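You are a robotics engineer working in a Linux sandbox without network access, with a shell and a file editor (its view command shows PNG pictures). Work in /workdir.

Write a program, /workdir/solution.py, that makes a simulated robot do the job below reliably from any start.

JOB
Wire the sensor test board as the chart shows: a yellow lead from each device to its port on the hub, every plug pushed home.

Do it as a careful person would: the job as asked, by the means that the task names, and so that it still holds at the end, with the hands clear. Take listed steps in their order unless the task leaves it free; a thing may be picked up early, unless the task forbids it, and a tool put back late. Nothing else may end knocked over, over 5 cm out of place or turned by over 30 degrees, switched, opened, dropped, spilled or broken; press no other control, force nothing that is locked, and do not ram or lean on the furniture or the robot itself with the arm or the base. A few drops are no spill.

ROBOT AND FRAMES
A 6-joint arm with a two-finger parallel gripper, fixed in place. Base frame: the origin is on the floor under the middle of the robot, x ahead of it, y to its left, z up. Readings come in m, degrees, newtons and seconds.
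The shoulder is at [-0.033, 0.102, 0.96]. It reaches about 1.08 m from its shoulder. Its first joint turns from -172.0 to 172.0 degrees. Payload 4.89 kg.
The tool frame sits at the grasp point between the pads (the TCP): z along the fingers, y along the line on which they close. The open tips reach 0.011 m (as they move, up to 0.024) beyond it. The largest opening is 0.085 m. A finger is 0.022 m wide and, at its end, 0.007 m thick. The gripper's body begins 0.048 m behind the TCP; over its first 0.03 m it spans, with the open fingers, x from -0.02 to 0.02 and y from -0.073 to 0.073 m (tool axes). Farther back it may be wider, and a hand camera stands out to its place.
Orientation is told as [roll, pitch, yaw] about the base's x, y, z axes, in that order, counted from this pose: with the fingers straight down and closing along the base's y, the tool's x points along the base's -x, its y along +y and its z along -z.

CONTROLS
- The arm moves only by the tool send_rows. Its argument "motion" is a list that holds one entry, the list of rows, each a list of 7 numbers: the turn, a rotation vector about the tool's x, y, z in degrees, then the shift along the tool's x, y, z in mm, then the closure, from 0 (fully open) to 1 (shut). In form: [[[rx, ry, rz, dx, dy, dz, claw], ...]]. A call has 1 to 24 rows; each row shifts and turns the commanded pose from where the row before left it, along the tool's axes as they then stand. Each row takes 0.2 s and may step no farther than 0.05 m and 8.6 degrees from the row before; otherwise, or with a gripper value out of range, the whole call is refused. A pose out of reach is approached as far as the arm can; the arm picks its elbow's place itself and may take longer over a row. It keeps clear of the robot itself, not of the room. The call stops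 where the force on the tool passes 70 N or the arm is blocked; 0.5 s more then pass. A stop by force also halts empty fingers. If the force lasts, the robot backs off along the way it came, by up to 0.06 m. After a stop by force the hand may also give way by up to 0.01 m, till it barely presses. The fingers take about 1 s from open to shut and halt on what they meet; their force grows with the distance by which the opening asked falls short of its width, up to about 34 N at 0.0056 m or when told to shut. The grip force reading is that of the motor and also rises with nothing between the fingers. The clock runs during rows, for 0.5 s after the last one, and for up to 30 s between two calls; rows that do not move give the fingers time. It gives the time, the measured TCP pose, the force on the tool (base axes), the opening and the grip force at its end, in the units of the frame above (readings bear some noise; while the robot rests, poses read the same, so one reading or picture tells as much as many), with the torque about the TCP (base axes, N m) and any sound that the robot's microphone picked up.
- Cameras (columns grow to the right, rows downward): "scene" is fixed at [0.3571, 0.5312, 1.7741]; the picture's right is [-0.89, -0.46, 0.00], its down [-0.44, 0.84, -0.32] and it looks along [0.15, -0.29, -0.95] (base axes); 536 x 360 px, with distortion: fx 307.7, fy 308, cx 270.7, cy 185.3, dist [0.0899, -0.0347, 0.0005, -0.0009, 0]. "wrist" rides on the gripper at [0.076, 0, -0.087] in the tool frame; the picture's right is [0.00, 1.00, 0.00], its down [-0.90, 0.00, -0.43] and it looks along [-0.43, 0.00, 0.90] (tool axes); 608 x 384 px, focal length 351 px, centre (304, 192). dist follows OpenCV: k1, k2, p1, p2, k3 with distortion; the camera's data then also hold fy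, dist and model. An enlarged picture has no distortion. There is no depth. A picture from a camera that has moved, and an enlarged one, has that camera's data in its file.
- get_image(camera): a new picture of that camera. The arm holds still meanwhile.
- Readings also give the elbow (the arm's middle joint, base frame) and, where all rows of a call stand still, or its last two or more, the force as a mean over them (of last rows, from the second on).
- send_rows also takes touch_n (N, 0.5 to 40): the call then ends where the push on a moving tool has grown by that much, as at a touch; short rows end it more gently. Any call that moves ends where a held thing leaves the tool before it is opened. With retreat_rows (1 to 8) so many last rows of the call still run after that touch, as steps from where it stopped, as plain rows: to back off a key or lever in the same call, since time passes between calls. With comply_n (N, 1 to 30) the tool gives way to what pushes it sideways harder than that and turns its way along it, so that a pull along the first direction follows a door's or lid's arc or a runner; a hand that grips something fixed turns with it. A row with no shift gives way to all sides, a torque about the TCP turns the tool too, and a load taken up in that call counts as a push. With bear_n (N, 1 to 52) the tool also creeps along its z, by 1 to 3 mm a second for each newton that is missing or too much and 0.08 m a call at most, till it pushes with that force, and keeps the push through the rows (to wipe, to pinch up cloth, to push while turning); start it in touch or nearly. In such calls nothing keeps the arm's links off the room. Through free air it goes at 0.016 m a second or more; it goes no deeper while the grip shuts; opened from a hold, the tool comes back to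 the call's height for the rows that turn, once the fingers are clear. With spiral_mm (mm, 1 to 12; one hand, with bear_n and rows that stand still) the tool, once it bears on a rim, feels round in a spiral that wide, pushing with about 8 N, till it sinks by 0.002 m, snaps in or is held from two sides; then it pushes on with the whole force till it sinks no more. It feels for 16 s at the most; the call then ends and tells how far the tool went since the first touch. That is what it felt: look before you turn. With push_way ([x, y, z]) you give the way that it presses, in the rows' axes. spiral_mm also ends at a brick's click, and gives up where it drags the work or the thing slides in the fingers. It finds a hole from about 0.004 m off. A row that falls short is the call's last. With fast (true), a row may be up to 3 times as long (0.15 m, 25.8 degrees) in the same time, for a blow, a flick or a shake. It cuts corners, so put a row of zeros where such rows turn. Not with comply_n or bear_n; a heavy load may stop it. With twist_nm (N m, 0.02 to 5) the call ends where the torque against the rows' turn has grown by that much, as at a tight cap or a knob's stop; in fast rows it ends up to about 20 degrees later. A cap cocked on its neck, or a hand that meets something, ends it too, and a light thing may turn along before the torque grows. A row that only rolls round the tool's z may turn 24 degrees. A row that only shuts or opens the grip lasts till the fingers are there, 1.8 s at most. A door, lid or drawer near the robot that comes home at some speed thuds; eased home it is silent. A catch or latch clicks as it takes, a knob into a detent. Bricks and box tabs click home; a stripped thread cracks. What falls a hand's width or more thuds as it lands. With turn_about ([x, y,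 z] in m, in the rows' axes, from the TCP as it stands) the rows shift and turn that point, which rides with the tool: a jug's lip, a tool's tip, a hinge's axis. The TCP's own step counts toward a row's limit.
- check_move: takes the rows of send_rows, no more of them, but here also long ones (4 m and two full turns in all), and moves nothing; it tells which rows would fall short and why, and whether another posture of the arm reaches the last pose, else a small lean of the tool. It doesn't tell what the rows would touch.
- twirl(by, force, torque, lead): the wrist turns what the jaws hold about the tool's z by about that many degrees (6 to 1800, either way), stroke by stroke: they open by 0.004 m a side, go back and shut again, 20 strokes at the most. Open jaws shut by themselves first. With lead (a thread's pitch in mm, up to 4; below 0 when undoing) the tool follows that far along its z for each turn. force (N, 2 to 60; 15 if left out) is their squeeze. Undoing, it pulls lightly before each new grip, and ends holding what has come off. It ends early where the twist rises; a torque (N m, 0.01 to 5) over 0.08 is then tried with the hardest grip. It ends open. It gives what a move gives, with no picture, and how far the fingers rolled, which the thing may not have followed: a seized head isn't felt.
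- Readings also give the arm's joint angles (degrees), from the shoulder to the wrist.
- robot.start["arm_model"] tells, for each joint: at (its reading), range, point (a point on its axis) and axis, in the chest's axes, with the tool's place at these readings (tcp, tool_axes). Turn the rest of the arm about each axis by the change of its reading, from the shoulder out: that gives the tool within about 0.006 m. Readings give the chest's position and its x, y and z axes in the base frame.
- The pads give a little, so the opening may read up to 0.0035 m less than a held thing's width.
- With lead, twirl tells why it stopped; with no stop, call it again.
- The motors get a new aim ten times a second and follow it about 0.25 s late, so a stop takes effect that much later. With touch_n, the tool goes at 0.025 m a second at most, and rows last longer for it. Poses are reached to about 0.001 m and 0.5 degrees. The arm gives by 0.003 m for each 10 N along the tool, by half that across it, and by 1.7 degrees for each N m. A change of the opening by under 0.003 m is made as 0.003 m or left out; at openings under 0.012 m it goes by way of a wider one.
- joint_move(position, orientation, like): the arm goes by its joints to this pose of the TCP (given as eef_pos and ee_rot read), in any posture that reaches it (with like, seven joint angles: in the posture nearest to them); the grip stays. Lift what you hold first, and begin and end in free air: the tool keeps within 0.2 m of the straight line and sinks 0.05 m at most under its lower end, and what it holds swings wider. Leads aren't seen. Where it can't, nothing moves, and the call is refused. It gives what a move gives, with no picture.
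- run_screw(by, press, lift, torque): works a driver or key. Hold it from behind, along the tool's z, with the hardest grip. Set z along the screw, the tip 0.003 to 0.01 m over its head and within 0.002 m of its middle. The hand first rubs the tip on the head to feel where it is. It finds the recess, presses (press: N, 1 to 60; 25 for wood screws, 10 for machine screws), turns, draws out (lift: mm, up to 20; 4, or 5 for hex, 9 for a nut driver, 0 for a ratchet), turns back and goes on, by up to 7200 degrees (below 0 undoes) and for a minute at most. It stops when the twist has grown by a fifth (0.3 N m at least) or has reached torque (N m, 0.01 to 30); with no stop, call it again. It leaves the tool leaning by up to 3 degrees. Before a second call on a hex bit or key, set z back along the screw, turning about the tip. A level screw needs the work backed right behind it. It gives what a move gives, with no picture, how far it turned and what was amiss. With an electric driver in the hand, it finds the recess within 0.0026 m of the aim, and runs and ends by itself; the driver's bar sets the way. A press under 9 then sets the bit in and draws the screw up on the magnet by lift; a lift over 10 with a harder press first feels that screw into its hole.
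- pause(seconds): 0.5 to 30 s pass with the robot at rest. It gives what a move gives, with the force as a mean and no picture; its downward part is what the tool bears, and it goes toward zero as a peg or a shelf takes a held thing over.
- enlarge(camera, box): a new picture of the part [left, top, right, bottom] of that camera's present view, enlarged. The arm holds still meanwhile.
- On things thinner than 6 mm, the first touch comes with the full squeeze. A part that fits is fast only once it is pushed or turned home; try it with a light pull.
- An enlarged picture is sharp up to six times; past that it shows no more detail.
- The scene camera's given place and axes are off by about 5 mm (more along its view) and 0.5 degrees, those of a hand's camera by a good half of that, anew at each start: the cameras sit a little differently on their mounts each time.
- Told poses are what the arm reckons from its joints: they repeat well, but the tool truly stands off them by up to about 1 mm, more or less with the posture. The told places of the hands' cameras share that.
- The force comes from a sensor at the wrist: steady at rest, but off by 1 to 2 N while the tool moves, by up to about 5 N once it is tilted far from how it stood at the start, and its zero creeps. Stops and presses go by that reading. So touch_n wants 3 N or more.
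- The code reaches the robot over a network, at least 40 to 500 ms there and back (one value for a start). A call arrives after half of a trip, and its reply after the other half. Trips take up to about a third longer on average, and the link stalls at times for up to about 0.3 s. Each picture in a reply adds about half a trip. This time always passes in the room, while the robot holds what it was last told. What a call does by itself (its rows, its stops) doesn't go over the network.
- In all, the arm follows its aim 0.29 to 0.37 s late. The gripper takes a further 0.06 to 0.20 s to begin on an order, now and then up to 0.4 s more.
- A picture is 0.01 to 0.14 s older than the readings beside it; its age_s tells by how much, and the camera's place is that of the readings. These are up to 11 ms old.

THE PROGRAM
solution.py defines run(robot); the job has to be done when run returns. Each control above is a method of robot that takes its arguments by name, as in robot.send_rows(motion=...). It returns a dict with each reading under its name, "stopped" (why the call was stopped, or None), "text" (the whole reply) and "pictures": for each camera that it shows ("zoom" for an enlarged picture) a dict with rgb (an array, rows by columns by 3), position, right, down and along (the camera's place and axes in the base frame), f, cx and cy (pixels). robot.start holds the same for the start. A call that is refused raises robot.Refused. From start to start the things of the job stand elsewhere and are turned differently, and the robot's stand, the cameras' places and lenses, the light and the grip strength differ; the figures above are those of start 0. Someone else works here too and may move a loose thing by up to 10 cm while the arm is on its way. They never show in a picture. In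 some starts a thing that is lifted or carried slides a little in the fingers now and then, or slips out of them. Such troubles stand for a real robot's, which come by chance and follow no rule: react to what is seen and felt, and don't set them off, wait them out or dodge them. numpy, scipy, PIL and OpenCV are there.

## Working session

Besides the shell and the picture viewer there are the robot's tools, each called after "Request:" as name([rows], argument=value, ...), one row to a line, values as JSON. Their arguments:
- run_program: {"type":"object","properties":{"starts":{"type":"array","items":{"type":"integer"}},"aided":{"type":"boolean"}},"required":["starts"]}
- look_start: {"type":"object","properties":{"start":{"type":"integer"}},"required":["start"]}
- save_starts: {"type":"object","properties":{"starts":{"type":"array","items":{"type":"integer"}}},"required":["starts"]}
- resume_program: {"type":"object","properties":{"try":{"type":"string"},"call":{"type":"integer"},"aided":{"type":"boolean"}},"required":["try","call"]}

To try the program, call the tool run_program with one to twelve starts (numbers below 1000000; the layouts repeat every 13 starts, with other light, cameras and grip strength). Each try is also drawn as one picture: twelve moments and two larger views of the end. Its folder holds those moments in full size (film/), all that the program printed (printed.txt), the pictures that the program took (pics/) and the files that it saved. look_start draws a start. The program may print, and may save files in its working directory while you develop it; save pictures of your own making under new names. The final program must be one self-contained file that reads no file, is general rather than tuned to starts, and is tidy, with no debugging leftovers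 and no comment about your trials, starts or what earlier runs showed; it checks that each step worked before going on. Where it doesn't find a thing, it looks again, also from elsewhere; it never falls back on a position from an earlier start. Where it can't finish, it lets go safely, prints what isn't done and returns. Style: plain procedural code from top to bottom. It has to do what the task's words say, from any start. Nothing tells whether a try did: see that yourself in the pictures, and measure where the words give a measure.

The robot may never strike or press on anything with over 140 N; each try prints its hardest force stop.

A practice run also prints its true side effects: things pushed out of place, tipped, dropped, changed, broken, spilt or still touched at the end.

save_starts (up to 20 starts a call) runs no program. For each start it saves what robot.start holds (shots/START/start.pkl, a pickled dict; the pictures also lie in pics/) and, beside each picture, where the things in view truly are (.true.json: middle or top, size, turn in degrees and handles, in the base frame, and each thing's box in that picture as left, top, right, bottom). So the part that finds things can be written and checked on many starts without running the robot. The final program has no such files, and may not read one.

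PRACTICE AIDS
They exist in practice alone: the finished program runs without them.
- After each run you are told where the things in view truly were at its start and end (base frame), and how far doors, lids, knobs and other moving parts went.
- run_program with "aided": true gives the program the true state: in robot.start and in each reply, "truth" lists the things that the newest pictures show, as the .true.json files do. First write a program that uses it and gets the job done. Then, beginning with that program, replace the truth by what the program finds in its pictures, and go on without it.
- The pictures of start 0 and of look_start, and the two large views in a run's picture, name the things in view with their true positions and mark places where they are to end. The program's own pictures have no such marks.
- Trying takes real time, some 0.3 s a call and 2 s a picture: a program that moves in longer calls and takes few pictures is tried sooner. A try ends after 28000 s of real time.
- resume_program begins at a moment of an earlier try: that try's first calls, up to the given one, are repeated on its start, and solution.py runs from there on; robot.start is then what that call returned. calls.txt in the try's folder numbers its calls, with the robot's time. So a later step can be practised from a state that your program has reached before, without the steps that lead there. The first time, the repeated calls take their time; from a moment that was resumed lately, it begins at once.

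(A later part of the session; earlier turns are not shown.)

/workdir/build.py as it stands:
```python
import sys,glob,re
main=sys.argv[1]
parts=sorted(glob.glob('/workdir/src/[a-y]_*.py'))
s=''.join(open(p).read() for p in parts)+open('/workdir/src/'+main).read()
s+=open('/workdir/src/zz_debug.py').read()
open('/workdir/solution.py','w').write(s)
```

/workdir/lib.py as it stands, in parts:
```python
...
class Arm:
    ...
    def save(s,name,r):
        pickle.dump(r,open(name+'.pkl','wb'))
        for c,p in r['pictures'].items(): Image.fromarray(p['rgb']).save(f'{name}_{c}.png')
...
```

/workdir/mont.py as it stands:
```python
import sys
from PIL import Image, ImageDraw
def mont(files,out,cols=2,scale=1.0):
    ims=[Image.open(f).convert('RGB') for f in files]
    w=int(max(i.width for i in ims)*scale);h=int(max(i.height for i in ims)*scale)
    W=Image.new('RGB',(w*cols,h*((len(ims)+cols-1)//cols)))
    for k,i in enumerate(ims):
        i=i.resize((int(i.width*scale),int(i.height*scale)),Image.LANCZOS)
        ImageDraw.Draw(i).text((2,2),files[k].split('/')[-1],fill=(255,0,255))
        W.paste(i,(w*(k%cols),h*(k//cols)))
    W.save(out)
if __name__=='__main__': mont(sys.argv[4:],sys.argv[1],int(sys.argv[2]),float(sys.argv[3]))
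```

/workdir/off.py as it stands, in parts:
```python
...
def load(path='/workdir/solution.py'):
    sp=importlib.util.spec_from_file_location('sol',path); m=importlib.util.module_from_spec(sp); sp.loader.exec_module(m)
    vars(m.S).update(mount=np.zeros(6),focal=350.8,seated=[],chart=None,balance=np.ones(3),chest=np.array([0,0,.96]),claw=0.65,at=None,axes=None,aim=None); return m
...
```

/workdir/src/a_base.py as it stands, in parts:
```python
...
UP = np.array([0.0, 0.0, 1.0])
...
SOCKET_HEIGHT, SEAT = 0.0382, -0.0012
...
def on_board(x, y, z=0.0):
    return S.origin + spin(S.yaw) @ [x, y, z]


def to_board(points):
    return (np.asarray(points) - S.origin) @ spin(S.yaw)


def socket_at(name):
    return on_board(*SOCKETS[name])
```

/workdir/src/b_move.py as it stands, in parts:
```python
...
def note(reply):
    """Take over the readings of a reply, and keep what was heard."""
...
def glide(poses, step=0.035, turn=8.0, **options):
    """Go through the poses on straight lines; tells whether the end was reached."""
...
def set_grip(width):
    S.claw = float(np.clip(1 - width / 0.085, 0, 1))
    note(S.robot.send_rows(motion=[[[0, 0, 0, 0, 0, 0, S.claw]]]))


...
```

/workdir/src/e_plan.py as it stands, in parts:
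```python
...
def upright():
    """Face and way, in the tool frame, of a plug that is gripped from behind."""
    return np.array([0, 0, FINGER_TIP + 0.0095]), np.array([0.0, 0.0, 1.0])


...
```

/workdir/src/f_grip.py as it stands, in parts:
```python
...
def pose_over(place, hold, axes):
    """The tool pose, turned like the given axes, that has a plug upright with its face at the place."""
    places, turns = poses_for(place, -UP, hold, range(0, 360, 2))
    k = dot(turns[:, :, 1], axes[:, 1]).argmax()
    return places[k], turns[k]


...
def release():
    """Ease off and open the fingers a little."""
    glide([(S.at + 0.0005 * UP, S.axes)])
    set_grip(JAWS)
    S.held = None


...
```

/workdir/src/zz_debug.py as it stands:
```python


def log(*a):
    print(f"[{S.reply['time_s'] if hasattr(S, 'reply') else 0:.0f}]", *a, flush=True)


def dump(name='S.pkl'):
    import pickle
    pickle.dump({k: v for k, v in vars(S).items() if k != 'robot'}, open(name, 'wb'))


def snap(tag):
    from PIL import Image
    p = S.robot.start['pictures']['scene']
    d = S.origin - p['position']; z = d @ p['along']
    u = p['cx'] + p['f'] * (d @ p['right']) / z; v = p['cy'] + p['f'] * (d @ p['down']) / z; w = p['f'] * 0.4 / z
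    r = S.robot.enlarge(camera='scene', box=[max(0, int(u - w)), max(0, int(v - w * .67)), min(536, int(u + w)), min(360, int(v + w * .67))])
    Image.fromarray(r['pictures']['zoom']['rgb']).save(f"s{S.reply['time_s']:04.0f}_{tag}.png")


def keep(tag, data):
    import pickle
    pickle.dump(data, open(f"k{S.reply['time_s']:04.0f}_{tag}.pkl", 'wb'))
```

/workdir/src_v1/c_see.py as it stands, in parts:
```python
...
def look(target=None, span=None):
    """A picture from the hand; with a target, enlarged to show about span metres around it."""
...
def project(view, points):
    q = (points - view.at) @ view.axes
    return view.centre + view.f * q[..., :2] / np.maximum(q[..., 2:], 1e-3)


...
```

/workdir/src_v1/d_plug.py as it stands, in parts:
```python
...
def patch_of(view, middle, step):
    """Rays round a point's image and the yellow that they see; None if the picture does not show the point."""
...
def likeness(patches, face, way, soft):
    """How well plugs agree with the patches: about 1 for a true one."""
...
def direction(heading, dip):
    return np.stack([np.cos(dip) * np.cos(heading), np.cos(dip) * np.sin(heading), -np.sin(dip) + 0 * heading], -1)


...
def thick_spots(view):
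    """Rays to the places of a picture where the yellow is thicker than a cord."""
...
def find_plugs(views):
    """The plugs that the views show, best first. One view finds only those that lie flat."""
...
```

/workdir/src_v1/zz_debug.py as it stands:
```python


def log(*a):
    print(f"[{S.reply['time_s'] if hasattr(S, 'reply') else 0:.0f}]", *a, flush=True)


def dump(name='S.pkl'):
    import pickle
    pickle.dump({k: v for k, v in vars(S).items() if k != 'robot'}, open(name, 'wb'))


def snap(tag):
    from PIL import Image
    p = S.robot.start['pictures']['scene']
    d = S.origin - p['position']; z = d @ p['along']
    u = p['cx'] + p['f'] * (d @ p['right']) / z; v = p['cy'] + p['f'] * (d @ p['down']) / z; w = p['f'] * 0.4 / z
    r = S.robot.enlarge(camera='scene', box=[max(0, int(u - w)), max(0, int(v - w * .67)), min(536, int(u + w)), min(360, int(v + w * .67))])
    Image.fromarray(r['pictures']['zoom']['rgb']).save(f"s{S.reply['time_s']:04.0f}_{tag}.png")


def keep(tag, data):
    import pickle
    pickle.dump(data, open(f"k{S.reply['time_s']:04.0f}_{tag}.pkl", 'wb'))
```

```bash
cd /workdir; for s in 0 1; do echo; grep -vE "\] hole|recheck|drift|touch \[.* [45]\.[0-9]\] $|pushed 22.*snap|side |closed 0.01|regrip 0.01|pulled pop|HEARD pop" runs/020_start$s/printed.txt | cut -c1-170; done
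```

```text
[32] chart 0.79 [0.864 0.239 0.863] 0 [0.12 0.09 0.09 0.12 0.07 0.1  0.1  0.01]
[39] ===== BELT
[46] landing 2.71 [ 0.022  0.316 -0.031]
[53] found [(0, 23, -3, -96, 0, 0.98), (-7, 26, -3, -89, 0, 0.98), (-3, 26, -3, -89, 0, 0.98), (-5, 26, 3, -89, -1, 0.63)]
[53] grip slant 35 [91. 55.  0.] [-0.034  0.259 -0.031] [ 0.02 -1.   -0.  ]
[77] insert 1 0.07 [ 90. -35.   0.]
[79] hold [0. 0. 0.] [-0.97  0.67  0.75]
[104] found [(12, 24, -3, -105, 0, 0.88), (21, 23, -3, -105, 0, 0.88), (0, 23, -3, -96, 0, 0.88), (9, 25, -3, -105, 0, 0.88), (1, 32, -3, 106, 8, 0.7), (2, 24, 4, -94, 6,
[112] found [(2, 32, -3, 106, 5, 0.82)]
[112] grip slant 30 [-74.  55.   0.] [ 0.015  0.319 -0.03 ] [-0.27  0.96 -0.1 ]
[124] insert BELT 0.18 [110. -30.   0.]
[132] hold [ 1.3 -1.   0. ] [-0.98  0.71  0.8 ]
[147] ===== NEST B
[151] landing 2.04 [-0.065  0.312 -0.031]
[157] found [(4, 23, -3, -96, 0, 0.98), (1, 24, -3, -90, 0, 0.97), (2, 24, 1, -88, 32, 0.68)]
[157] grip slant 35 [90. 55. -0.] [ 0.012  0.237 -0.031] [ 0. -1. -0.]
[181] insert 5 0.18 [ 70. -35.   0.]
[183] hold [ 0.8  0.  -2. ] [-0.98  0.76  0.56]
[208] found [(-3, 32, -3, 86, 0, 0.91), (9, 25, -3, -105, 0, 0.89), (12, 24, -3, -105, 0, 0.87)]
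[208] grip slant 35 [-94.  55.   0.] [-0.031  0.319 -0.031] [ 0.06  1.   -0.  ]
[221] insert NEST B 0.21 [170. -35.  -0.]
[231] hold [ 0.3  0.  -2. ] [-0.63  0.41  0.58]
[238] touch [0.9 0.9 5. ] 
[246] ===== GATE
[256] landing 2.78 [-0.108 -0.301 -0.031]
[263] found [(0, -23, -3, 79, 0, 0.98), (-4, -22, -3, 79, 0, 0.98), (-2, -23, 3, 79, -1, 0.63)]
[263] grip slant 35 [-101.   55.    0.] [-0.036 -0.222 -0.031] [ 0.19  0.98 -0.  ]
[286] insert 8 0.32 [-60. -35.  -0.]
[288] hold [0. 0. 0.] [-0.94  0.71  0.63]
[311] found [(-4, -29, -3, -118, 0, 0.89), (6, -23, -3, 75, 0, 0.88)]
[311] grip slant 35 [62. 55. -0.] [-0.041 -0.292 -0.031] [-0.48 -0.88 -0.  ]
[323] insert GATE 0.05 [-40. -35.   0.]
[332] hold [ 0.8  0.  -2. ] [-0.95  0.76  0.56]
[347] ===== CLAMP
[351] landing 2.63 [-0.022 -0.224 -0.031]
[358] found [(6, -23, -3, 76, 0, 0.98), (10, -24, -3, 75, 0, 0.97), (7, -24, 3, 75, -1, 0.63)]
[358] grip slant 35 [-104.   55.   -0.] [ 0.058 -0.232 -0.031] [ 0.25  0.97 -0.  ]
[381] insert CLAMP 0.18 [-60. -35.   0.]
[383] hold [0.3 0.  0. ] [-0.87  0.61  0.68]
[402] insert 2 0.36 [-100.    0.    0.]
[405] hold [-1.2  0.   0. ] [-0.88  1.    0.07]
[431] found [(15, -26, -3, 75, 0, 0.9), (16, -19, -3, -34, 24, 0.78)]
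[438] found [(16, -19, -3, -31, 31, 0.95)]
[438] grip slant -75 [-28.  16.  -9.] [ 0.159 -0.189 -0.033] [ 0.74 -0.44 -0.52]
[454] PUT DOWN 6.09 [-0.055  0.26  -0.031] [-0.31  0.95  0.  ]
[480] found [(-4, 23, -3, 109, 28, 0.97)]
[480] grip slant 25 [-76.  37.  -5.] [-0.043  0.229 -0.033] [-0.29  0.83 -0.47]
[490] insert CLAMP 0.06 [ 60. -25.   0.]
[496] hold [-0.5  0.   2. ] [-0.62  0.57  0.56]
[511] ===== NEST A
[516] landing 2.69 [ 0.022  0.228 -0.031]
[522] found [(12, 24, -3, -105, 0, 0.98), (9, 25, -3, -105, 0, 0.98)]
[522] grip slant 52 [71. 38. -6.] [ 0.085  0.252 -0.031] [-0.26 -0.97 -0.  ]
[548] insert NEST A 1.0 [150. -52.  -0.]
[550] hold [ 0.3 -1.  -4. ] [-1.07  0.58  0.47]
[570] insert 3 0.28 [100.   0.   0.]
[573] hold [1.3 0.  2. ] [-0.84  0.76 -0.11]
[580] touch [0.3 1.  2.6] 
[599] found [(-3, 21, -3, 79, 17, 0.9)]
[599] grip slant 35 [-96.  38.   6.] [-0.032  0.213 -0.033] [ 0.19  0.94 -0.29]
[611] insert NEST A 0.18 [-90. -35.   0.]
[615] hold [1. 0. 2.] [-1.15  0.87  0.61]
[630] ===== AIR
[638] landing 2.06 [-0.022  0.272 -0.031]
[645] found [(21, 23, -3, -106, 0, 0.98), (25, 22, -3, -105, 0, 0.98)]
[645] grip slant 90 [74.  0.  0.] [ 0.208  0.232 -0.031] [-0.27 -0.96 -0.  ]
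[657] PUT DOWN 2.42 [ 0.03   0.17  -0.027] [ 0. -1.  0.]
[674] found [(3, 17, -3, -116, 1, 0.97)]
[674] grip slant 30 [64. 59.  0.] [ 0.025  0.17  -0.026] [-0.44 -0.9  -0.02]
[698] insert AIR 0.17 [ 50. -30.   0.]
[699] hold [0.5 0.  2. ] [-1.01  0.69  0.64]
[718] insert 6 0.76 [50.  0.  0.]
[721] hold [-2.  0. -2.] [-0.54  0.71  0.02]
[728] touch [0.5 0.4 6.3] 
[743] found [(7, 25, -3, 44, 0, 0.89)]
[743] grip slant 52 [-133.   38.    6.] [ 0.074  0.245 -0.031] [ 0.72  0.69 -0.  ]
[756] insert AIR 0.07 [-50. -52.  -0.]
[764] hold [ 0.8 -2.   0. ] [-0.96  0.66  0.56]
[779] ===== READY
[784] landing 2.02 [-0.022 -0.272 -0.031]
[790] found [(15, -26, -3, 74, 0, 0.98), (19, -27, -3, 74, 0, 0.98), (16, -27, 3, 74, -1, 0.63)]
[790] grip slant 35 [-106.   55.    0.] [ 0.146 -0.262 -0.031] [ 0.27  0.96 -0.  ]
[817] insert READY 0.29 [-160.  -35.   -0.]
[819] hold [ 0.5  0.  -2. ] [-1.09  0.71  0.5 ]
[838] insert 7 0.85 [-50.   0.   0.]
[843] hold [0. 0. 0.] [-0.77  0.84  0.1 ]
[866] found [(5, -26, -3, -70, 0, 0.88)]
[866] grip slant 45 [105.  45.  -7.] [ 0.048 -0.259 -0.031] [ 0.34 -0.94 -0.  ]
[878] insert READY 0.3 [130. -45.  -0.]
[883] hold [ 0.5  0.  -2. ] [-1.01  0.73  0.65]
[916] check [1, 'BELT', 5, 'NEST B', 8, 'GATE', 2, 'CLAMP', 3, 'NEST A', 6, 'AIR', 7, 'READY'] [[9.0, 7.0, 9.0, 7.0, 9.0, 9.0, 9.0, 9.0, 9.0, 9.0, 7.0, 9.0, 8.0, 9.0], [9



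 SEATED 14 ...............................................................................................................................................................

[28] chart 0.81 [0.988 0.2   0.863] 0 [0.11 0.08 0.09 0.13 0.1  0.03 0.07 0.01]
[34] ===== BELT
[41] landing 2.35 [-0.063  0.301 -0.031]
[46] found [(-11, 22, -3, -68, 0, 0.97), (-7, 24, -3, -68, 0, 0.97), (-8, 23, 3, -68, -1, 0.62)]
[46] grip slant 35 [112.  55.  -0.] [-0.07   0.238 -0.031] [ 0.38 -0.93 -0.  ]
[67] insert 1 0.07 [110. -35.   0.]
[69] hold [ 0.3  0.  -2. ] [-0.97  0.72  0.81]
[91] found [(-11, 28, -3, 141, 0, 0.86), (1, 26, -3, -63, 0, 0.85), (8, 22, -3, -91, 0, 0.85), (5, 27, -3, -63, 0, 0.85), (12, 22, -3, -91, 0, 0.84)]
[91] grip slant 35 [-39.  55.  -0.] [-0.109  0.279 -0.031] [-0.77  0.63  0.  ]
[103] insert BELT 0.2 [110. -35.  -0.]
[110] hold [ 1.5  0.  -2. ] [-0.96  0.68  0.62]
[122] ===== NEST A
[126] landing 2.71 [-0.021  0.224 -0.031]
[132] found [(5, 27, -3, -64, 0, 0.98), (1, 26, -3, -64, 0, 0.97)]
[132] grip slant 35 [116.  55.   0.] [ 0.011  0.256 -0.031] [ 0.44 -0.9  -0.  ]
[152] insert 3 0.15 [ 70. -35.   0.]
[154] hold [ 1. -1. -2.] [-0.93  0.69  0.71]
[175] found [(8, 22, -3, -94, 0, 0.9), (12, 22, -3, -94, 0, 0.89), (2, 22, -3, 119, 0, 0.89)]
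[175] grip slant 52 [-61.  38.   0.] [ 0.022  0.221 -0.031] [-0.48  0.88 -0.  ]
[184] insert NEST A 0.26 [-70. -52.   0.]
[188] hold [ 0. -1. -4.] [-0.96  0.79  0.36]
[201] ===== CLAMP
[206] landing 2.61 [-0.022 -0.224 -0.031]
[212] found [(-6, -26, -3, 62, 0, 0.97), (-9, -24, -3, 62, 0, 0.97), (-7, -25, 3, 61, 0, 0.63)]
[212] grip slant 35 [-118.   55.    0.] [-0.058 -0.255 -0.031] [ 0.48  0.88 -0.  ]
[235] insert CLAMP 0.05 [-60. -35.   0.]
[237] hold [-0.2  0.  -2. ] [-0.99  0.69  0.62]
[253] insert 2 0.24 [-90.   0.   0.]
[255] hold [0.5 0.  0. ] [-0.95  0.99  0.11]
[277] found [(15, -24, -3, 59, 0, 0.87), (5, -26, -3, 106, 0, 0.87), (2, -28, -3, 110, 0, 0.87), (-8, -21, -3, -139, 11, 0.86)]
[277] grip slant 30 [60. 46. 22.] [-0.078 -0.206 -0.031] [-0.73 -0.65 -0.2 ]
[288] insert CLAMP 0.06 [ 50. -30.   0.]
[292] hold [1.8 0.  2. ] [-0.98  0.76  0.74]
[304] ===== NEST B
[308] landing 2.0 [-0.021  0.316 -0.031]
[315] found [(8, 22, -3, -93, 0, 0.97), (12, 22, -3, -93, 0, 0.97)]
[315] grip slant -90 [-93.  -0.  -0.] [ 0.081  0.223 -0.031] [-0.06 -1.   -0.  ]
[330] PUT DOWN 2.12 [-0.02   0.17  -0.027] [ 0. -1.  0.]
[349] found [(-2, 17, -2, -92, -3, 0.97)]
[349] grip slant 35 [88. 58. -0.] [-0.02   0.172 -0.024] [-0.04 -1.    0.05]
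[370] insert NEST B 0.38 [110. -35.   0.]
[371] hold [ 1.  0. -2.] [-0.99  0.72  0.82]
[388] insert 5 0.61 [40.  0.  0.]
[391] hold [-2.7  0.   0. ] [-0.84  0.58 -0.04]
[397] touch [0.2 0.7 6.4] 
[410] found [(0, 29, -3, 87, 0, 0.89)]
[410] grip slant 40 [-99.  50.  -8.] [ 0.004  0.289 -0.031] [ 0.05  1.   -0.  ]
[420] insert NEST B 0.72 [140. -40.   0.]
[429] hold [ 0.5  0.  -4. ] [-0.95  0.76  0.87]
[441] ===== GATE
[450] landing 1.9 [-0.023 -0.316 -0.031]
[456] found [(15, -24, -3, 61, 0, 0.98), (18, -26, -3, 61, 0, 0.98), (16, -25, 3, 62, -1, 0.62)]
[456] grip slant 35 [-119.   55.    0.] [ 0.151 -0.244 -0.031] [ 0.48  0.88 -0.  ]
[480] insert GATE 0.11 [-50. -35.   0.]
[482] hold [0.8 0.  0. ] [-1.02  0.81  0.56]
[498] insert 8 0.32 [-90.   0.   0.]
[501] hold [0. 0. 0.] [-1.06  1.    0.11]
[506] touch [0.2 0.5 3.2] 
[523] found [(2, -28, -3, 105, 0, 0.88), (6, -26, -3, 105, 0, 0.87)]
[528] found [(2, -28, -3, 106, 0, 0.89), (4, -22, -3, -25, 6, 0.88), (6, -26, -3, 105, 0, 0.88)]
[528] grip slant 35 [143.  48. -15.] [ 0.036 -0.224 -0.031] [ 0.9  -0.42 -0.1 ]
[541] insert GATE 0.05 [-40. -35.  -0.]
[548] hold [1.3 0.  0. ] [-1.01  0.8   0.44]
[554] touch [0.8 0.6 6.1] 
[556] pushed 22 [0.4 1.2 4. ] 
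[558] pushed 31 [0.8 1.  3.1] 
[560] insert GATE 0.05 [-40. -35.   0.]
[562] hold [ 0. -1.  0.] [-0.99  0.8   0.5 ]
[568] touch [0.1 1.  5. ] 
[570] pushed 22 [0.8 1.4 3.4] 
[572] pushed 31 [0.7 1.5 0.7] 
[574] insert GATE 0.2 [  0. -35.   0.]
[577] hold [-2.5  0.   4. ] [-0.99  0.65  0.27]
[583] touch [-0.1  1.5  5. ] 
[585] pushed 22 [0.3 1.3 3.9] 
[587] pushed 31 [0.3 1.4 3.7] 
[589] insert GATE 0.54 [-80. -39.   0.]
[593] hold [ 0.  0. -2.] [-0.99  0.73  0.4 ]
[599] touch [0.2 1.3 5. ] 
[606] ===== AIR
[612] landing 2.02 [-0.021  0.272 -0.031]
[619] found [(25, 17, -3, -79, 0, 0.97), (21, 16, -3, -79, 0, 0.97)]
[619] grip slant 105 [102. -15.  -5.] [ 0.212  0.165 -0.031] [ 0.19 -0.98 -0.  ]
[629] PUT DOWN 2.44 [ 0.03   0.17  -0.027] [ 0.42 -0.91  0.  ]
[644] found [(2, 17, -2, -99, -1, 0.97)]
[644] grip slant 45 [75. 46. -7.] [ 0.022  0.167 -0.025] [-0.16 -0.99  0.02]
[667] insert AIR 0.26 [ 20. -45.   0.]
[668] hold [ 0.  0. -6.] [-1.02  0.69  0.51]
[685] insert 6 0.76 [50.  0.  0.]
[687] hold [-2.7 -1.  -2. ] [-0.57  0.62 -0.02]
[693] touch [0.6 0.8 6.2] 
[707] found []
[711] found [(2, 25, -3, 107, 18, 0.86)]
[711] grip slant 30 [-56.  40.  19.] [ 0.023  0.246 -0.033] [-0.28  0.91 -0.3 ]
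[722] insert AIR 0.05 [-50. -30.   0.]
[726] hold [ 0.3  0.  10. ] [-0.98  0.66 -0.04]
[731] touch [-0.5  1.5  9.7] 
[748] SPIRAL [0.6 3.  6.2]  
[750] pushed 22 [0.8 2.8 4.2] 
[753] pushed 31 [0.7 3.2 3.8] 
[755] insert AIR 0.06 [-50. -40.  -0.]
[756] hold [-2.  0.  4.] [-0.89  0.66 -0.13]
[762] touch [ 0.2  2.7 10.5] 
[779] SPIRAL [1.7 2.1 5.9]  
[781] pushed 22 [2.  2.3 4.6] 
[783] pushed 31 [2.  2.2 4.6] 
[785] TROUBLE the plug cannot be brought to its socket as it is held
[790] STOPPED stopped in row 7: the force on the tool changed by as much as was aske [0.0, 1.1, 2.8]
[795] ===== AIR
[800] found [(0, 20, -3, 115, 29, 0.81)]
[807] found [(0, 20, -3, 115, 29, 0.97)]
[807] grip slant 30 [-65.  31.   0.] [ 0.     0.203 -0.033] [-0.37  0.79 -0.49]
[815] insert AIR 0.05 [-50. -30.   0.]
[819] hold [3. 0. 6.] [-1.06  0.85  0.51]
[831] ===== READY
[836] landing 2.11 [-0.023 -0.272 -0.031]
[840] found [(6, -26, -3, 105, 0, 0.98), (2, -28, -3, 106, 0, 0.98), (4, -27, 3, 103, -8, 0.55)]
[840] grip slant 30 [-75.  60.  -0.] [ 0.055 -0.263 -0.031] [-0.25  0.97 -0.  ]
[864] insert READY 0.31 [-150.  -30.    0.]
[866] hold [1.3 0.  0. ] [-1.04  0.81  0.57]
[881] insert 7 0.85 [-50.   0.   0.]
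[886] hold [-2.  0. -2.] [-0.69  0.93  0.11]
[906] found [(-12, -21, -3, -154, 6, 0.89)]
[906] grip slant 35 [38. 48. 15.] [-0.118 -0.206 -0.032] [-0.9  -0.43 -0.11]
[917] insert READY 0.21 [130. -35.   0.]
[925] hold [ 0.8  0.  -2. ] [-0.94  0.67  0.73]
[930] touch [0.9 1.6 6.5] 
[954] check [1, 'BELT', 3, 'NEST A', 2, 'CLAMP', 5, 'NEST B', 8, 'GATE', 6, 'AIR', 7, 'READY'] [[9.0, 7.0, 9.0, 9.0, 9.0, 9.0, 9.0, 5.0, 9.0, 9.0, 7.0, 9.0, 7.0, 9.0], [9



 SEATED 14 ...............................................................................................................................................................
```

```bash
cd /workdir; cat > kept.py <<'E'
import pickle,numpy as np,glob,sys,off
from PIL import Image
from mont import mont
# kept.py RUN cols scale patterns...
m=off.load(); fs=[]
for pat in sys.argv[4:]:
    for f in sorted(glob.glob(f'runs/{sys.argv[1]}/{pat}')):
        if f.endswith('.png'): fs.append(f); continue
        v=pickle.load(open(f,'rb')); v=v[0] if isinstance(v,tuple) else v
        o='v/'+f.split('/')[-1][:-4]+'.png'; Image.fromarray((255*(v.rgb/255)**0.7).astype(np.uint8)).save(o); fs.append(o)
mont(fs,'v/m.png',int(sys.argv[2]),float(sys.argv[3]))
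E
python3 kept.py 020_start1 3 0.8 'k05[4-9]*hole.pkl' 'k072*' 'k075[7-9]*hole*' 'k050*hold*' 'k088*hole*'
```

```text
(no output)
```

View /workdir/v/m.png

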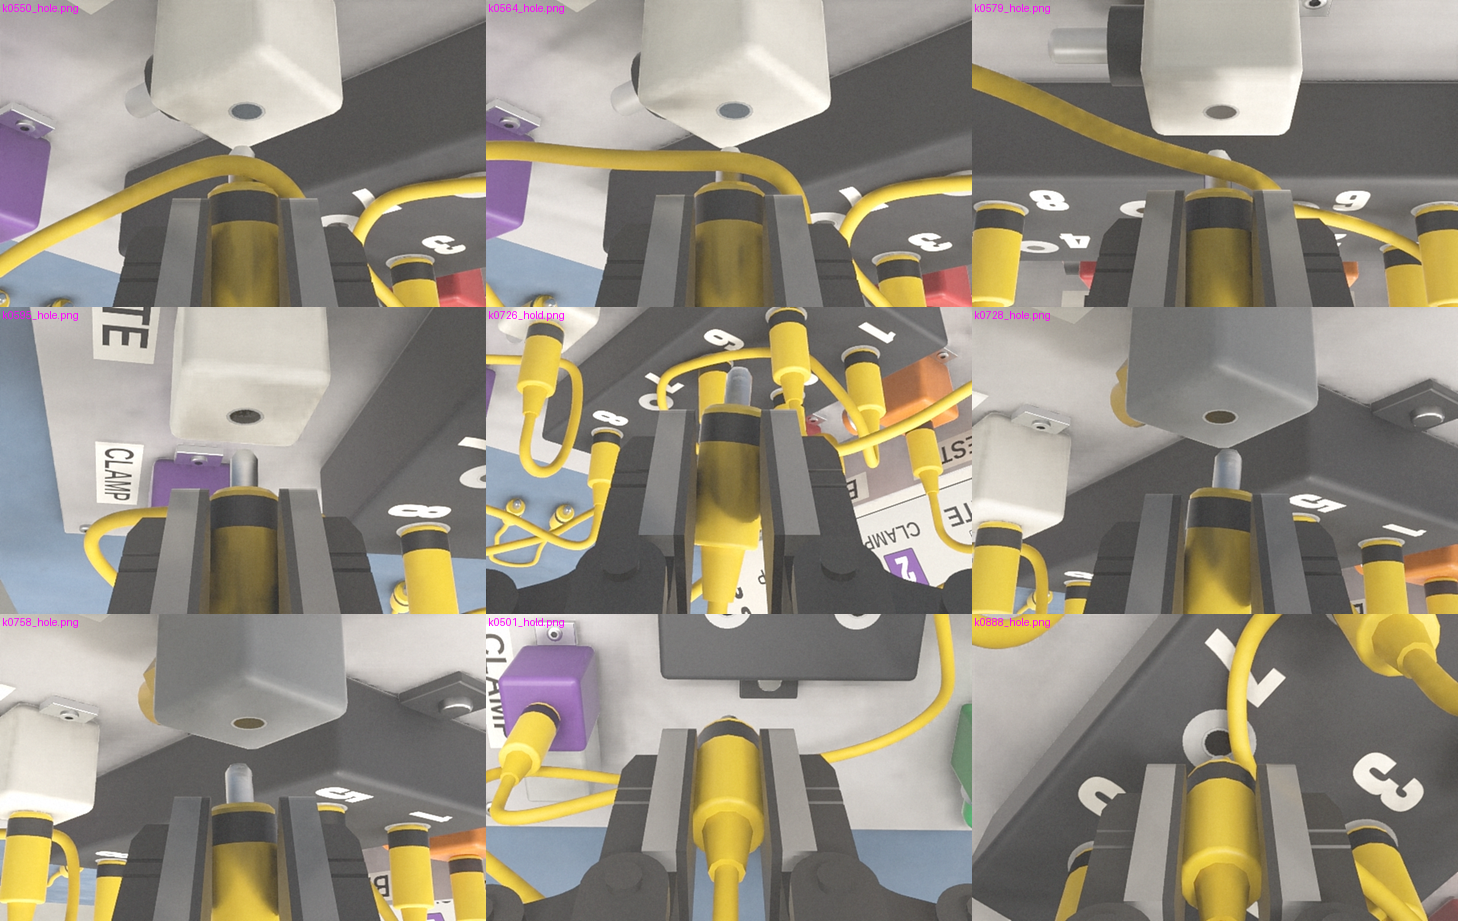

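```bash
cd /workdir; python3 - <<'E'
import pickle,numpy as np
from PIL import Image
import off
m=off.load()
for r,t in (('020_start1','0122'),('020_start0','0147')):
    S=pickle.load(open(f'runs/{r}/S{t}.pkl','rb'))
    for k,v in S['sides'].items():
        Image.fromarray(v.rgb.astype(np.uint8)).save(f'v/side{r[-1]}{int(k)}.png')
v=pickle.load(open(sorted(__import__('glob').glob('runs/020_start0/k*check.pkl'))[0],'rb')); Image.fromarray(v.rgb.astype(np.uint8)).save('v/c0.png')
v=pickle.load(open(sorted(__import__('glob').glob('runs/020_start1/k*check.pkl'))[0],'rb')); Image.fromarray(v.rgb.astype(np.uint8)).save('v/c1.png')
E
python3 mont.py v/m.png 3 0.8 v/side1-1.png v/side11.png v/c1.png v/side0-1.png v/side01.png v/c0.png
```

```text
(no output)
```

View /workdir/v/m.png

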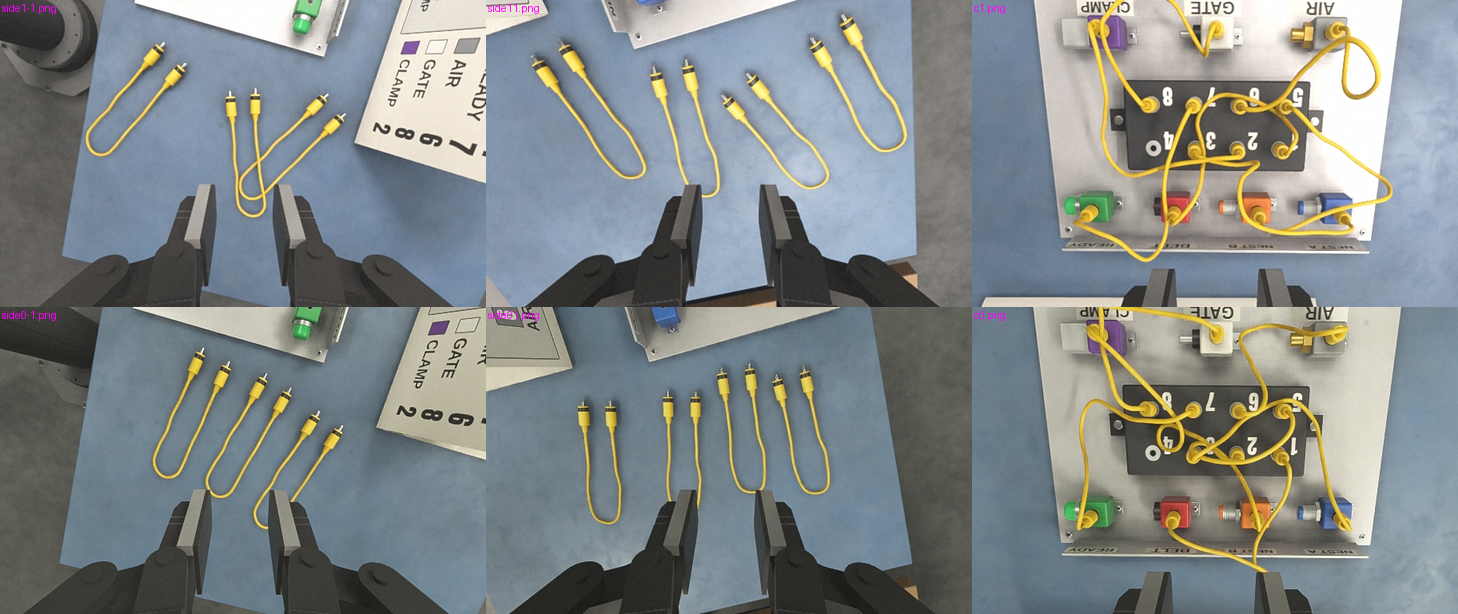

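```bash
cd /workdir; python3 - <<'E'
import pickle,numpy as np,cv2,time
import off
m=off.load()
S=pickle.load(open('runs/020_start1/S0122.pkl','rb')); vars(m.S).update(S)
v=S['sides'][-1]
scale = v.f * max(-v.axes[2, 2], 0.5) / max(v.at[2] - m.S.table - 0.02, 0.08)
print(scale, v.f, v.at, v.axes[:,2])
thick = cv2.GaussianBlur(v.yellow, (0, 0), 0.004 * scale)
for x,y in ((-.09,-.24),(-.06,-.26),(.15,-.24),(.05,-.26)):
    p=m.on_board(x,y,-0.031); u=m.project(v,p).astype(int); print(u, v.f/((p-v.at)@v.axes[:,2]), thick[u[1]-15:u[1]+25,u[0]-20:u[0]+20].max(), v.yellow[u[1]-15:u[1]+25,u[0]-20:u[0]+20].max())
t=time.time(); print([(np.round(m.to_board(p.face)[:2]*100),round(p.score,2)) for p in m.find_plugs([v])], time.time()-t)
for r in m.thick_spots(v):
    pl=v.at + r * (m.S.table + m.RADIUS - v.at[2]) / r[2]
    P=[m.patch_of(v,pl,0.0016)]
    ways=m.direction(np.linspace(0,2*np.pi,25,endpoint=False),0); tried=np.tile(ways,(3,1))
    faces=pl+tried*np.repeat([0.016,0.019,0.022],len(ways))[:,None]
    print(np.round(m.to_board(pl)[:2]*100), P[0] is not None and m.likeness(P,faces,tried,0.0012).max().round(2))
E
grep "side" runs/020_start1/printed.txt | head
```

```text
855.737049228034 350.8 [ 0.74748816 -0.06911227  1.16334772] [ 0.04109272 -0.17480997 -0.98374431]
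[202  64] 883.0507349423063 0.9709098 1.0
[224  88] 872.6820681325626 0.9609084 1.0
[404 120] 861.8398738373413 0.9515534 1.0
[316 114] 863.0609614811116 0.9437747 1.0
[(array([ 15., -24.]), 0.65), (array([ 18., -26.]), 0.64), (array([  2., -28.]), 0.64)] 0.7899477481842041
[-10. -25.] 0.59
[ -7. -27.] 0.62
[  6. -28.] 0.6
[ 14. -26.] 0.63
[  3. -29.] 0.59
[ 18. -28.] 0.71
[  9. -36.] 0.44
[  7. -41.] 0.55
[ 11. -40.] 0.41
[34] side -1 [(15, -24), (18, -26), (2, -28)]
[41] side 1.0 [(21, 16), (25, 17), (-7, 24), (-11, 22), (12, 22), (8, 22), (5, 27), (1, 26)]
[126] side 1.0 [(21, 16), (25, 17), (1, 26), (8, 22), (12, 22), (5, 27)]
[206] side -1.0 [(15, -24), (-6, -26), (18, -26), (-9, -24)]
[308] side 1.0 [(21, 16), (25, 17), (8, 22), (12, 22)]
[450] side -1.0 [(15, -24), (18, -26)]
[612] side 1.0 [(21, 16), (25, 17)]
[836] side -1.0 [(6, -26)]
```

```bash
cd /workdir; grep -E "touch|pushed|hole" runs/020_start0/printed.txt | sed -n 4,6p; awk '$2>130 && $2<146' runs/020_start0/calls.txt | tr '\n' ';'
python3 - <<'E'
s=open('/workdir/src/zz_debug.py').read()
s=s.replace('''    print(f"[{S.reply['time_s'] if hasattr(S, 'reply') else 0:.0f}]", *a, flush=True)''','''    with open("log.txt", "a") as f:
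        print(f"[{S.reply['time_s'] if hasattr(S, 'reply') else 0:.0f}]", *a, file=f)''')
s=s.replace('''    p = S.robot.start['pictures']['scene']
''','''    if not hasattr(S, 'scene'):
        S.scene = {k: v for k, v in S.robot.get_image(camera='scene')['pictures']['scene'].items() if k != 'rgb'}
    p = S.scene
''')
s+='''

def resume(robot, path, **more):
    import pickle
    vars(S).update(pickle.load(open('/workdir/runs/' + path, 'rb')))
    S.robot = robot
    vars(S).update(more)
    note(robot.start)
    S.aim = (S.at, S.axes)
'''
open('/workdir/src/zz_debug.py','w').write(s)
E
cat > src/z_probe.py <<'E'
def run(robot):
    resume(robot, '020_start0/S0039.pkl', claw=1.0, seated=[1])
    name = "BELT"
    log(robot.start['grip_force'], robot.start['contact_force'])
    release()
    log(S.reply['contact_force'])
    keep('a', look(socket_at(name) + 0.015 * UP, 0.08))
    at, axes = pose_over(socket_at(name) + SEAT * UP, upright(), S.axes)
    glide([(at + 0.012 * UP, axes), (at + 0.027 * UP, axes)], step=0.01, turn=5.0)
    keep('b', look(socket_at(name) + 0.015 * UP, 0.08))
    set_grip(0)
    log(S.reply['grip_width'], S.reply['contact_force'])
    keep('c', look(socket_at(name) + 0.015 * UP, 0.08))
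    S.heard = ""
    for k in range(8):
        glide([(S.aim[0] - 0.0025 * UP, axes)], step=0.002)
        log(np.round((S.at - at) * 1000, 1), S.reply['grip_width'], S.reply['contact_force'], S.heard)
        if 'snap' in S.heard:
            break
    keep('d', look(socket_at(name) + 0.015 * UP, 0.08))
E
python3 build.py z_probe.py
```

```text
[135] hole 0.83 [0. 0. 0.]
[139] touch [1.1 0.8 4.9] 
[141] pushed 22 [1.1 0.1 0.4] snap
67 131.9 s send_rows;68 132.2 s enlarge;69 134.6 s send_rows;70 134.9 s enlarge;71 136.4 s send_rows;72 138.9 s send_rows;73 141.4 s send_rows;74 142.6 s send_rows;75 144.2 s send_rows;
```

Request:
resume_program(try="runs/020_start0", call=72, aided=true)

```text
start 0: the program ran to its end; ended at 153 s after 12 calls; force stops 0; side effects: tb lead0 a is still touched; tb lead0 is still touched; picture: runs/021_start0/film.png
truly, at the start (base frame, m): yellow lead middle [0.498, 0.583, 0.743]; yellow plug middle [0.48, 0.483, 0.747], turned 8.0 degrees; yellow plug middle [0.52, 0.483, 0.747], turned 172.0 degrees; yellow lead middle [0.587, 0.556, 0.743]; yellow plug middle [0.556, 0.459, 0.747], turned 0.0 degrees; yellow plug middle [0.596, 0.454, 0.747], turned 165.0 degrees; yellow lead middle [0.689, 0.566, 0.743]; yellow plug middle [0.644, 0.475, 0.747], turned -9.0 degrees; yellow plug middle [0.682, 0.465, 0.747], turned 156.0 degrees; yellow lead middle [0.813, 0.547, 0.743]; yellow plug middle [0.767, 0.456, 0.747], turned -9.0 degrees; yellow plug middle [0.805, 0.446, 0.747], turned 155.0 degrees; yellow lead middle [0.517, -0.128, 0.743]; yellow plug middle [0.517, -0.026, 0.747], turned -3.0 degrees; yellow plug middle [0.556, -0.033, 0.747], turned 155.0 degrees; yellow lead middle [0.604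, -0.138, 0.743]
truly, at the end (base frame, m): yellow lead middle [0.639, 0.243, 0.86]; yellow plug middle [0.645, 0.166, 0.792], turned -110.0 degrees; yellow plug middle [0.577, 0.276, 0.792], turned -92.0 degrees; yellow lead middle [0.586, 0.557, 0.743]; yellow plug middle [0.566, 0.461, 0.747], turned 164.0 degrees; yellow plug middle [0.596, 0.454, 0.747], turned 165.0 degrees; yellow lead middle [0.689, 0.566, 0.743]; yellow plug middle [0.644, 0.475, 0.747], turned -9.0 degrees; yellow plug middle [0.682, 0.465, 0.747], turned 156.0 degrees; yellow lead middle [0.813, 0.547, 0.743]; yellow plug middle [0.767, 0.456, 0.747], turned -9.0 degrees; yellow plug middle [0.805, 0.446, 0.747], turned 155.0 degrees; yellow lead middle [0.517, -0.128, 0.743]; yellow plug middle [0.517, -0.026, 0.747], turned -3.0 degrees; yellow lead middle [0.69, -0.168, 0.743]; yellow plug middle [0.736, -0.077, 0.747], turned 151.0 degrees
```

```bash
cd /workdir; cat runs/021_start0/log.txt; python3 kept.py 021_start0 4 0.6 'k*'
```

```text
[139] 33.4 [-0.4, -0.2, 2.0]
[142] [0.4, -0.9, 1.3]
[147] 0.0076 [-0.8, 0.0, -0.4]
[148] [ 0.  -0.2 26.7] 0.0076 [-2.0, 0.1, 4.7] 
[150] [ 0.5 -0.  26.7] 0.0076 [-2.0, -0.5, 11.1] 
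[151] [ 0.8  0.2 25.9] 0.0076 [-2.8, -0.3, 14.1] 
[153] [ 1.1  0.1 21.9] 0.0076 [-2.4, 0.2, 10.7] snap
[153] drift [-0.6 -0.4 -5.2]
```

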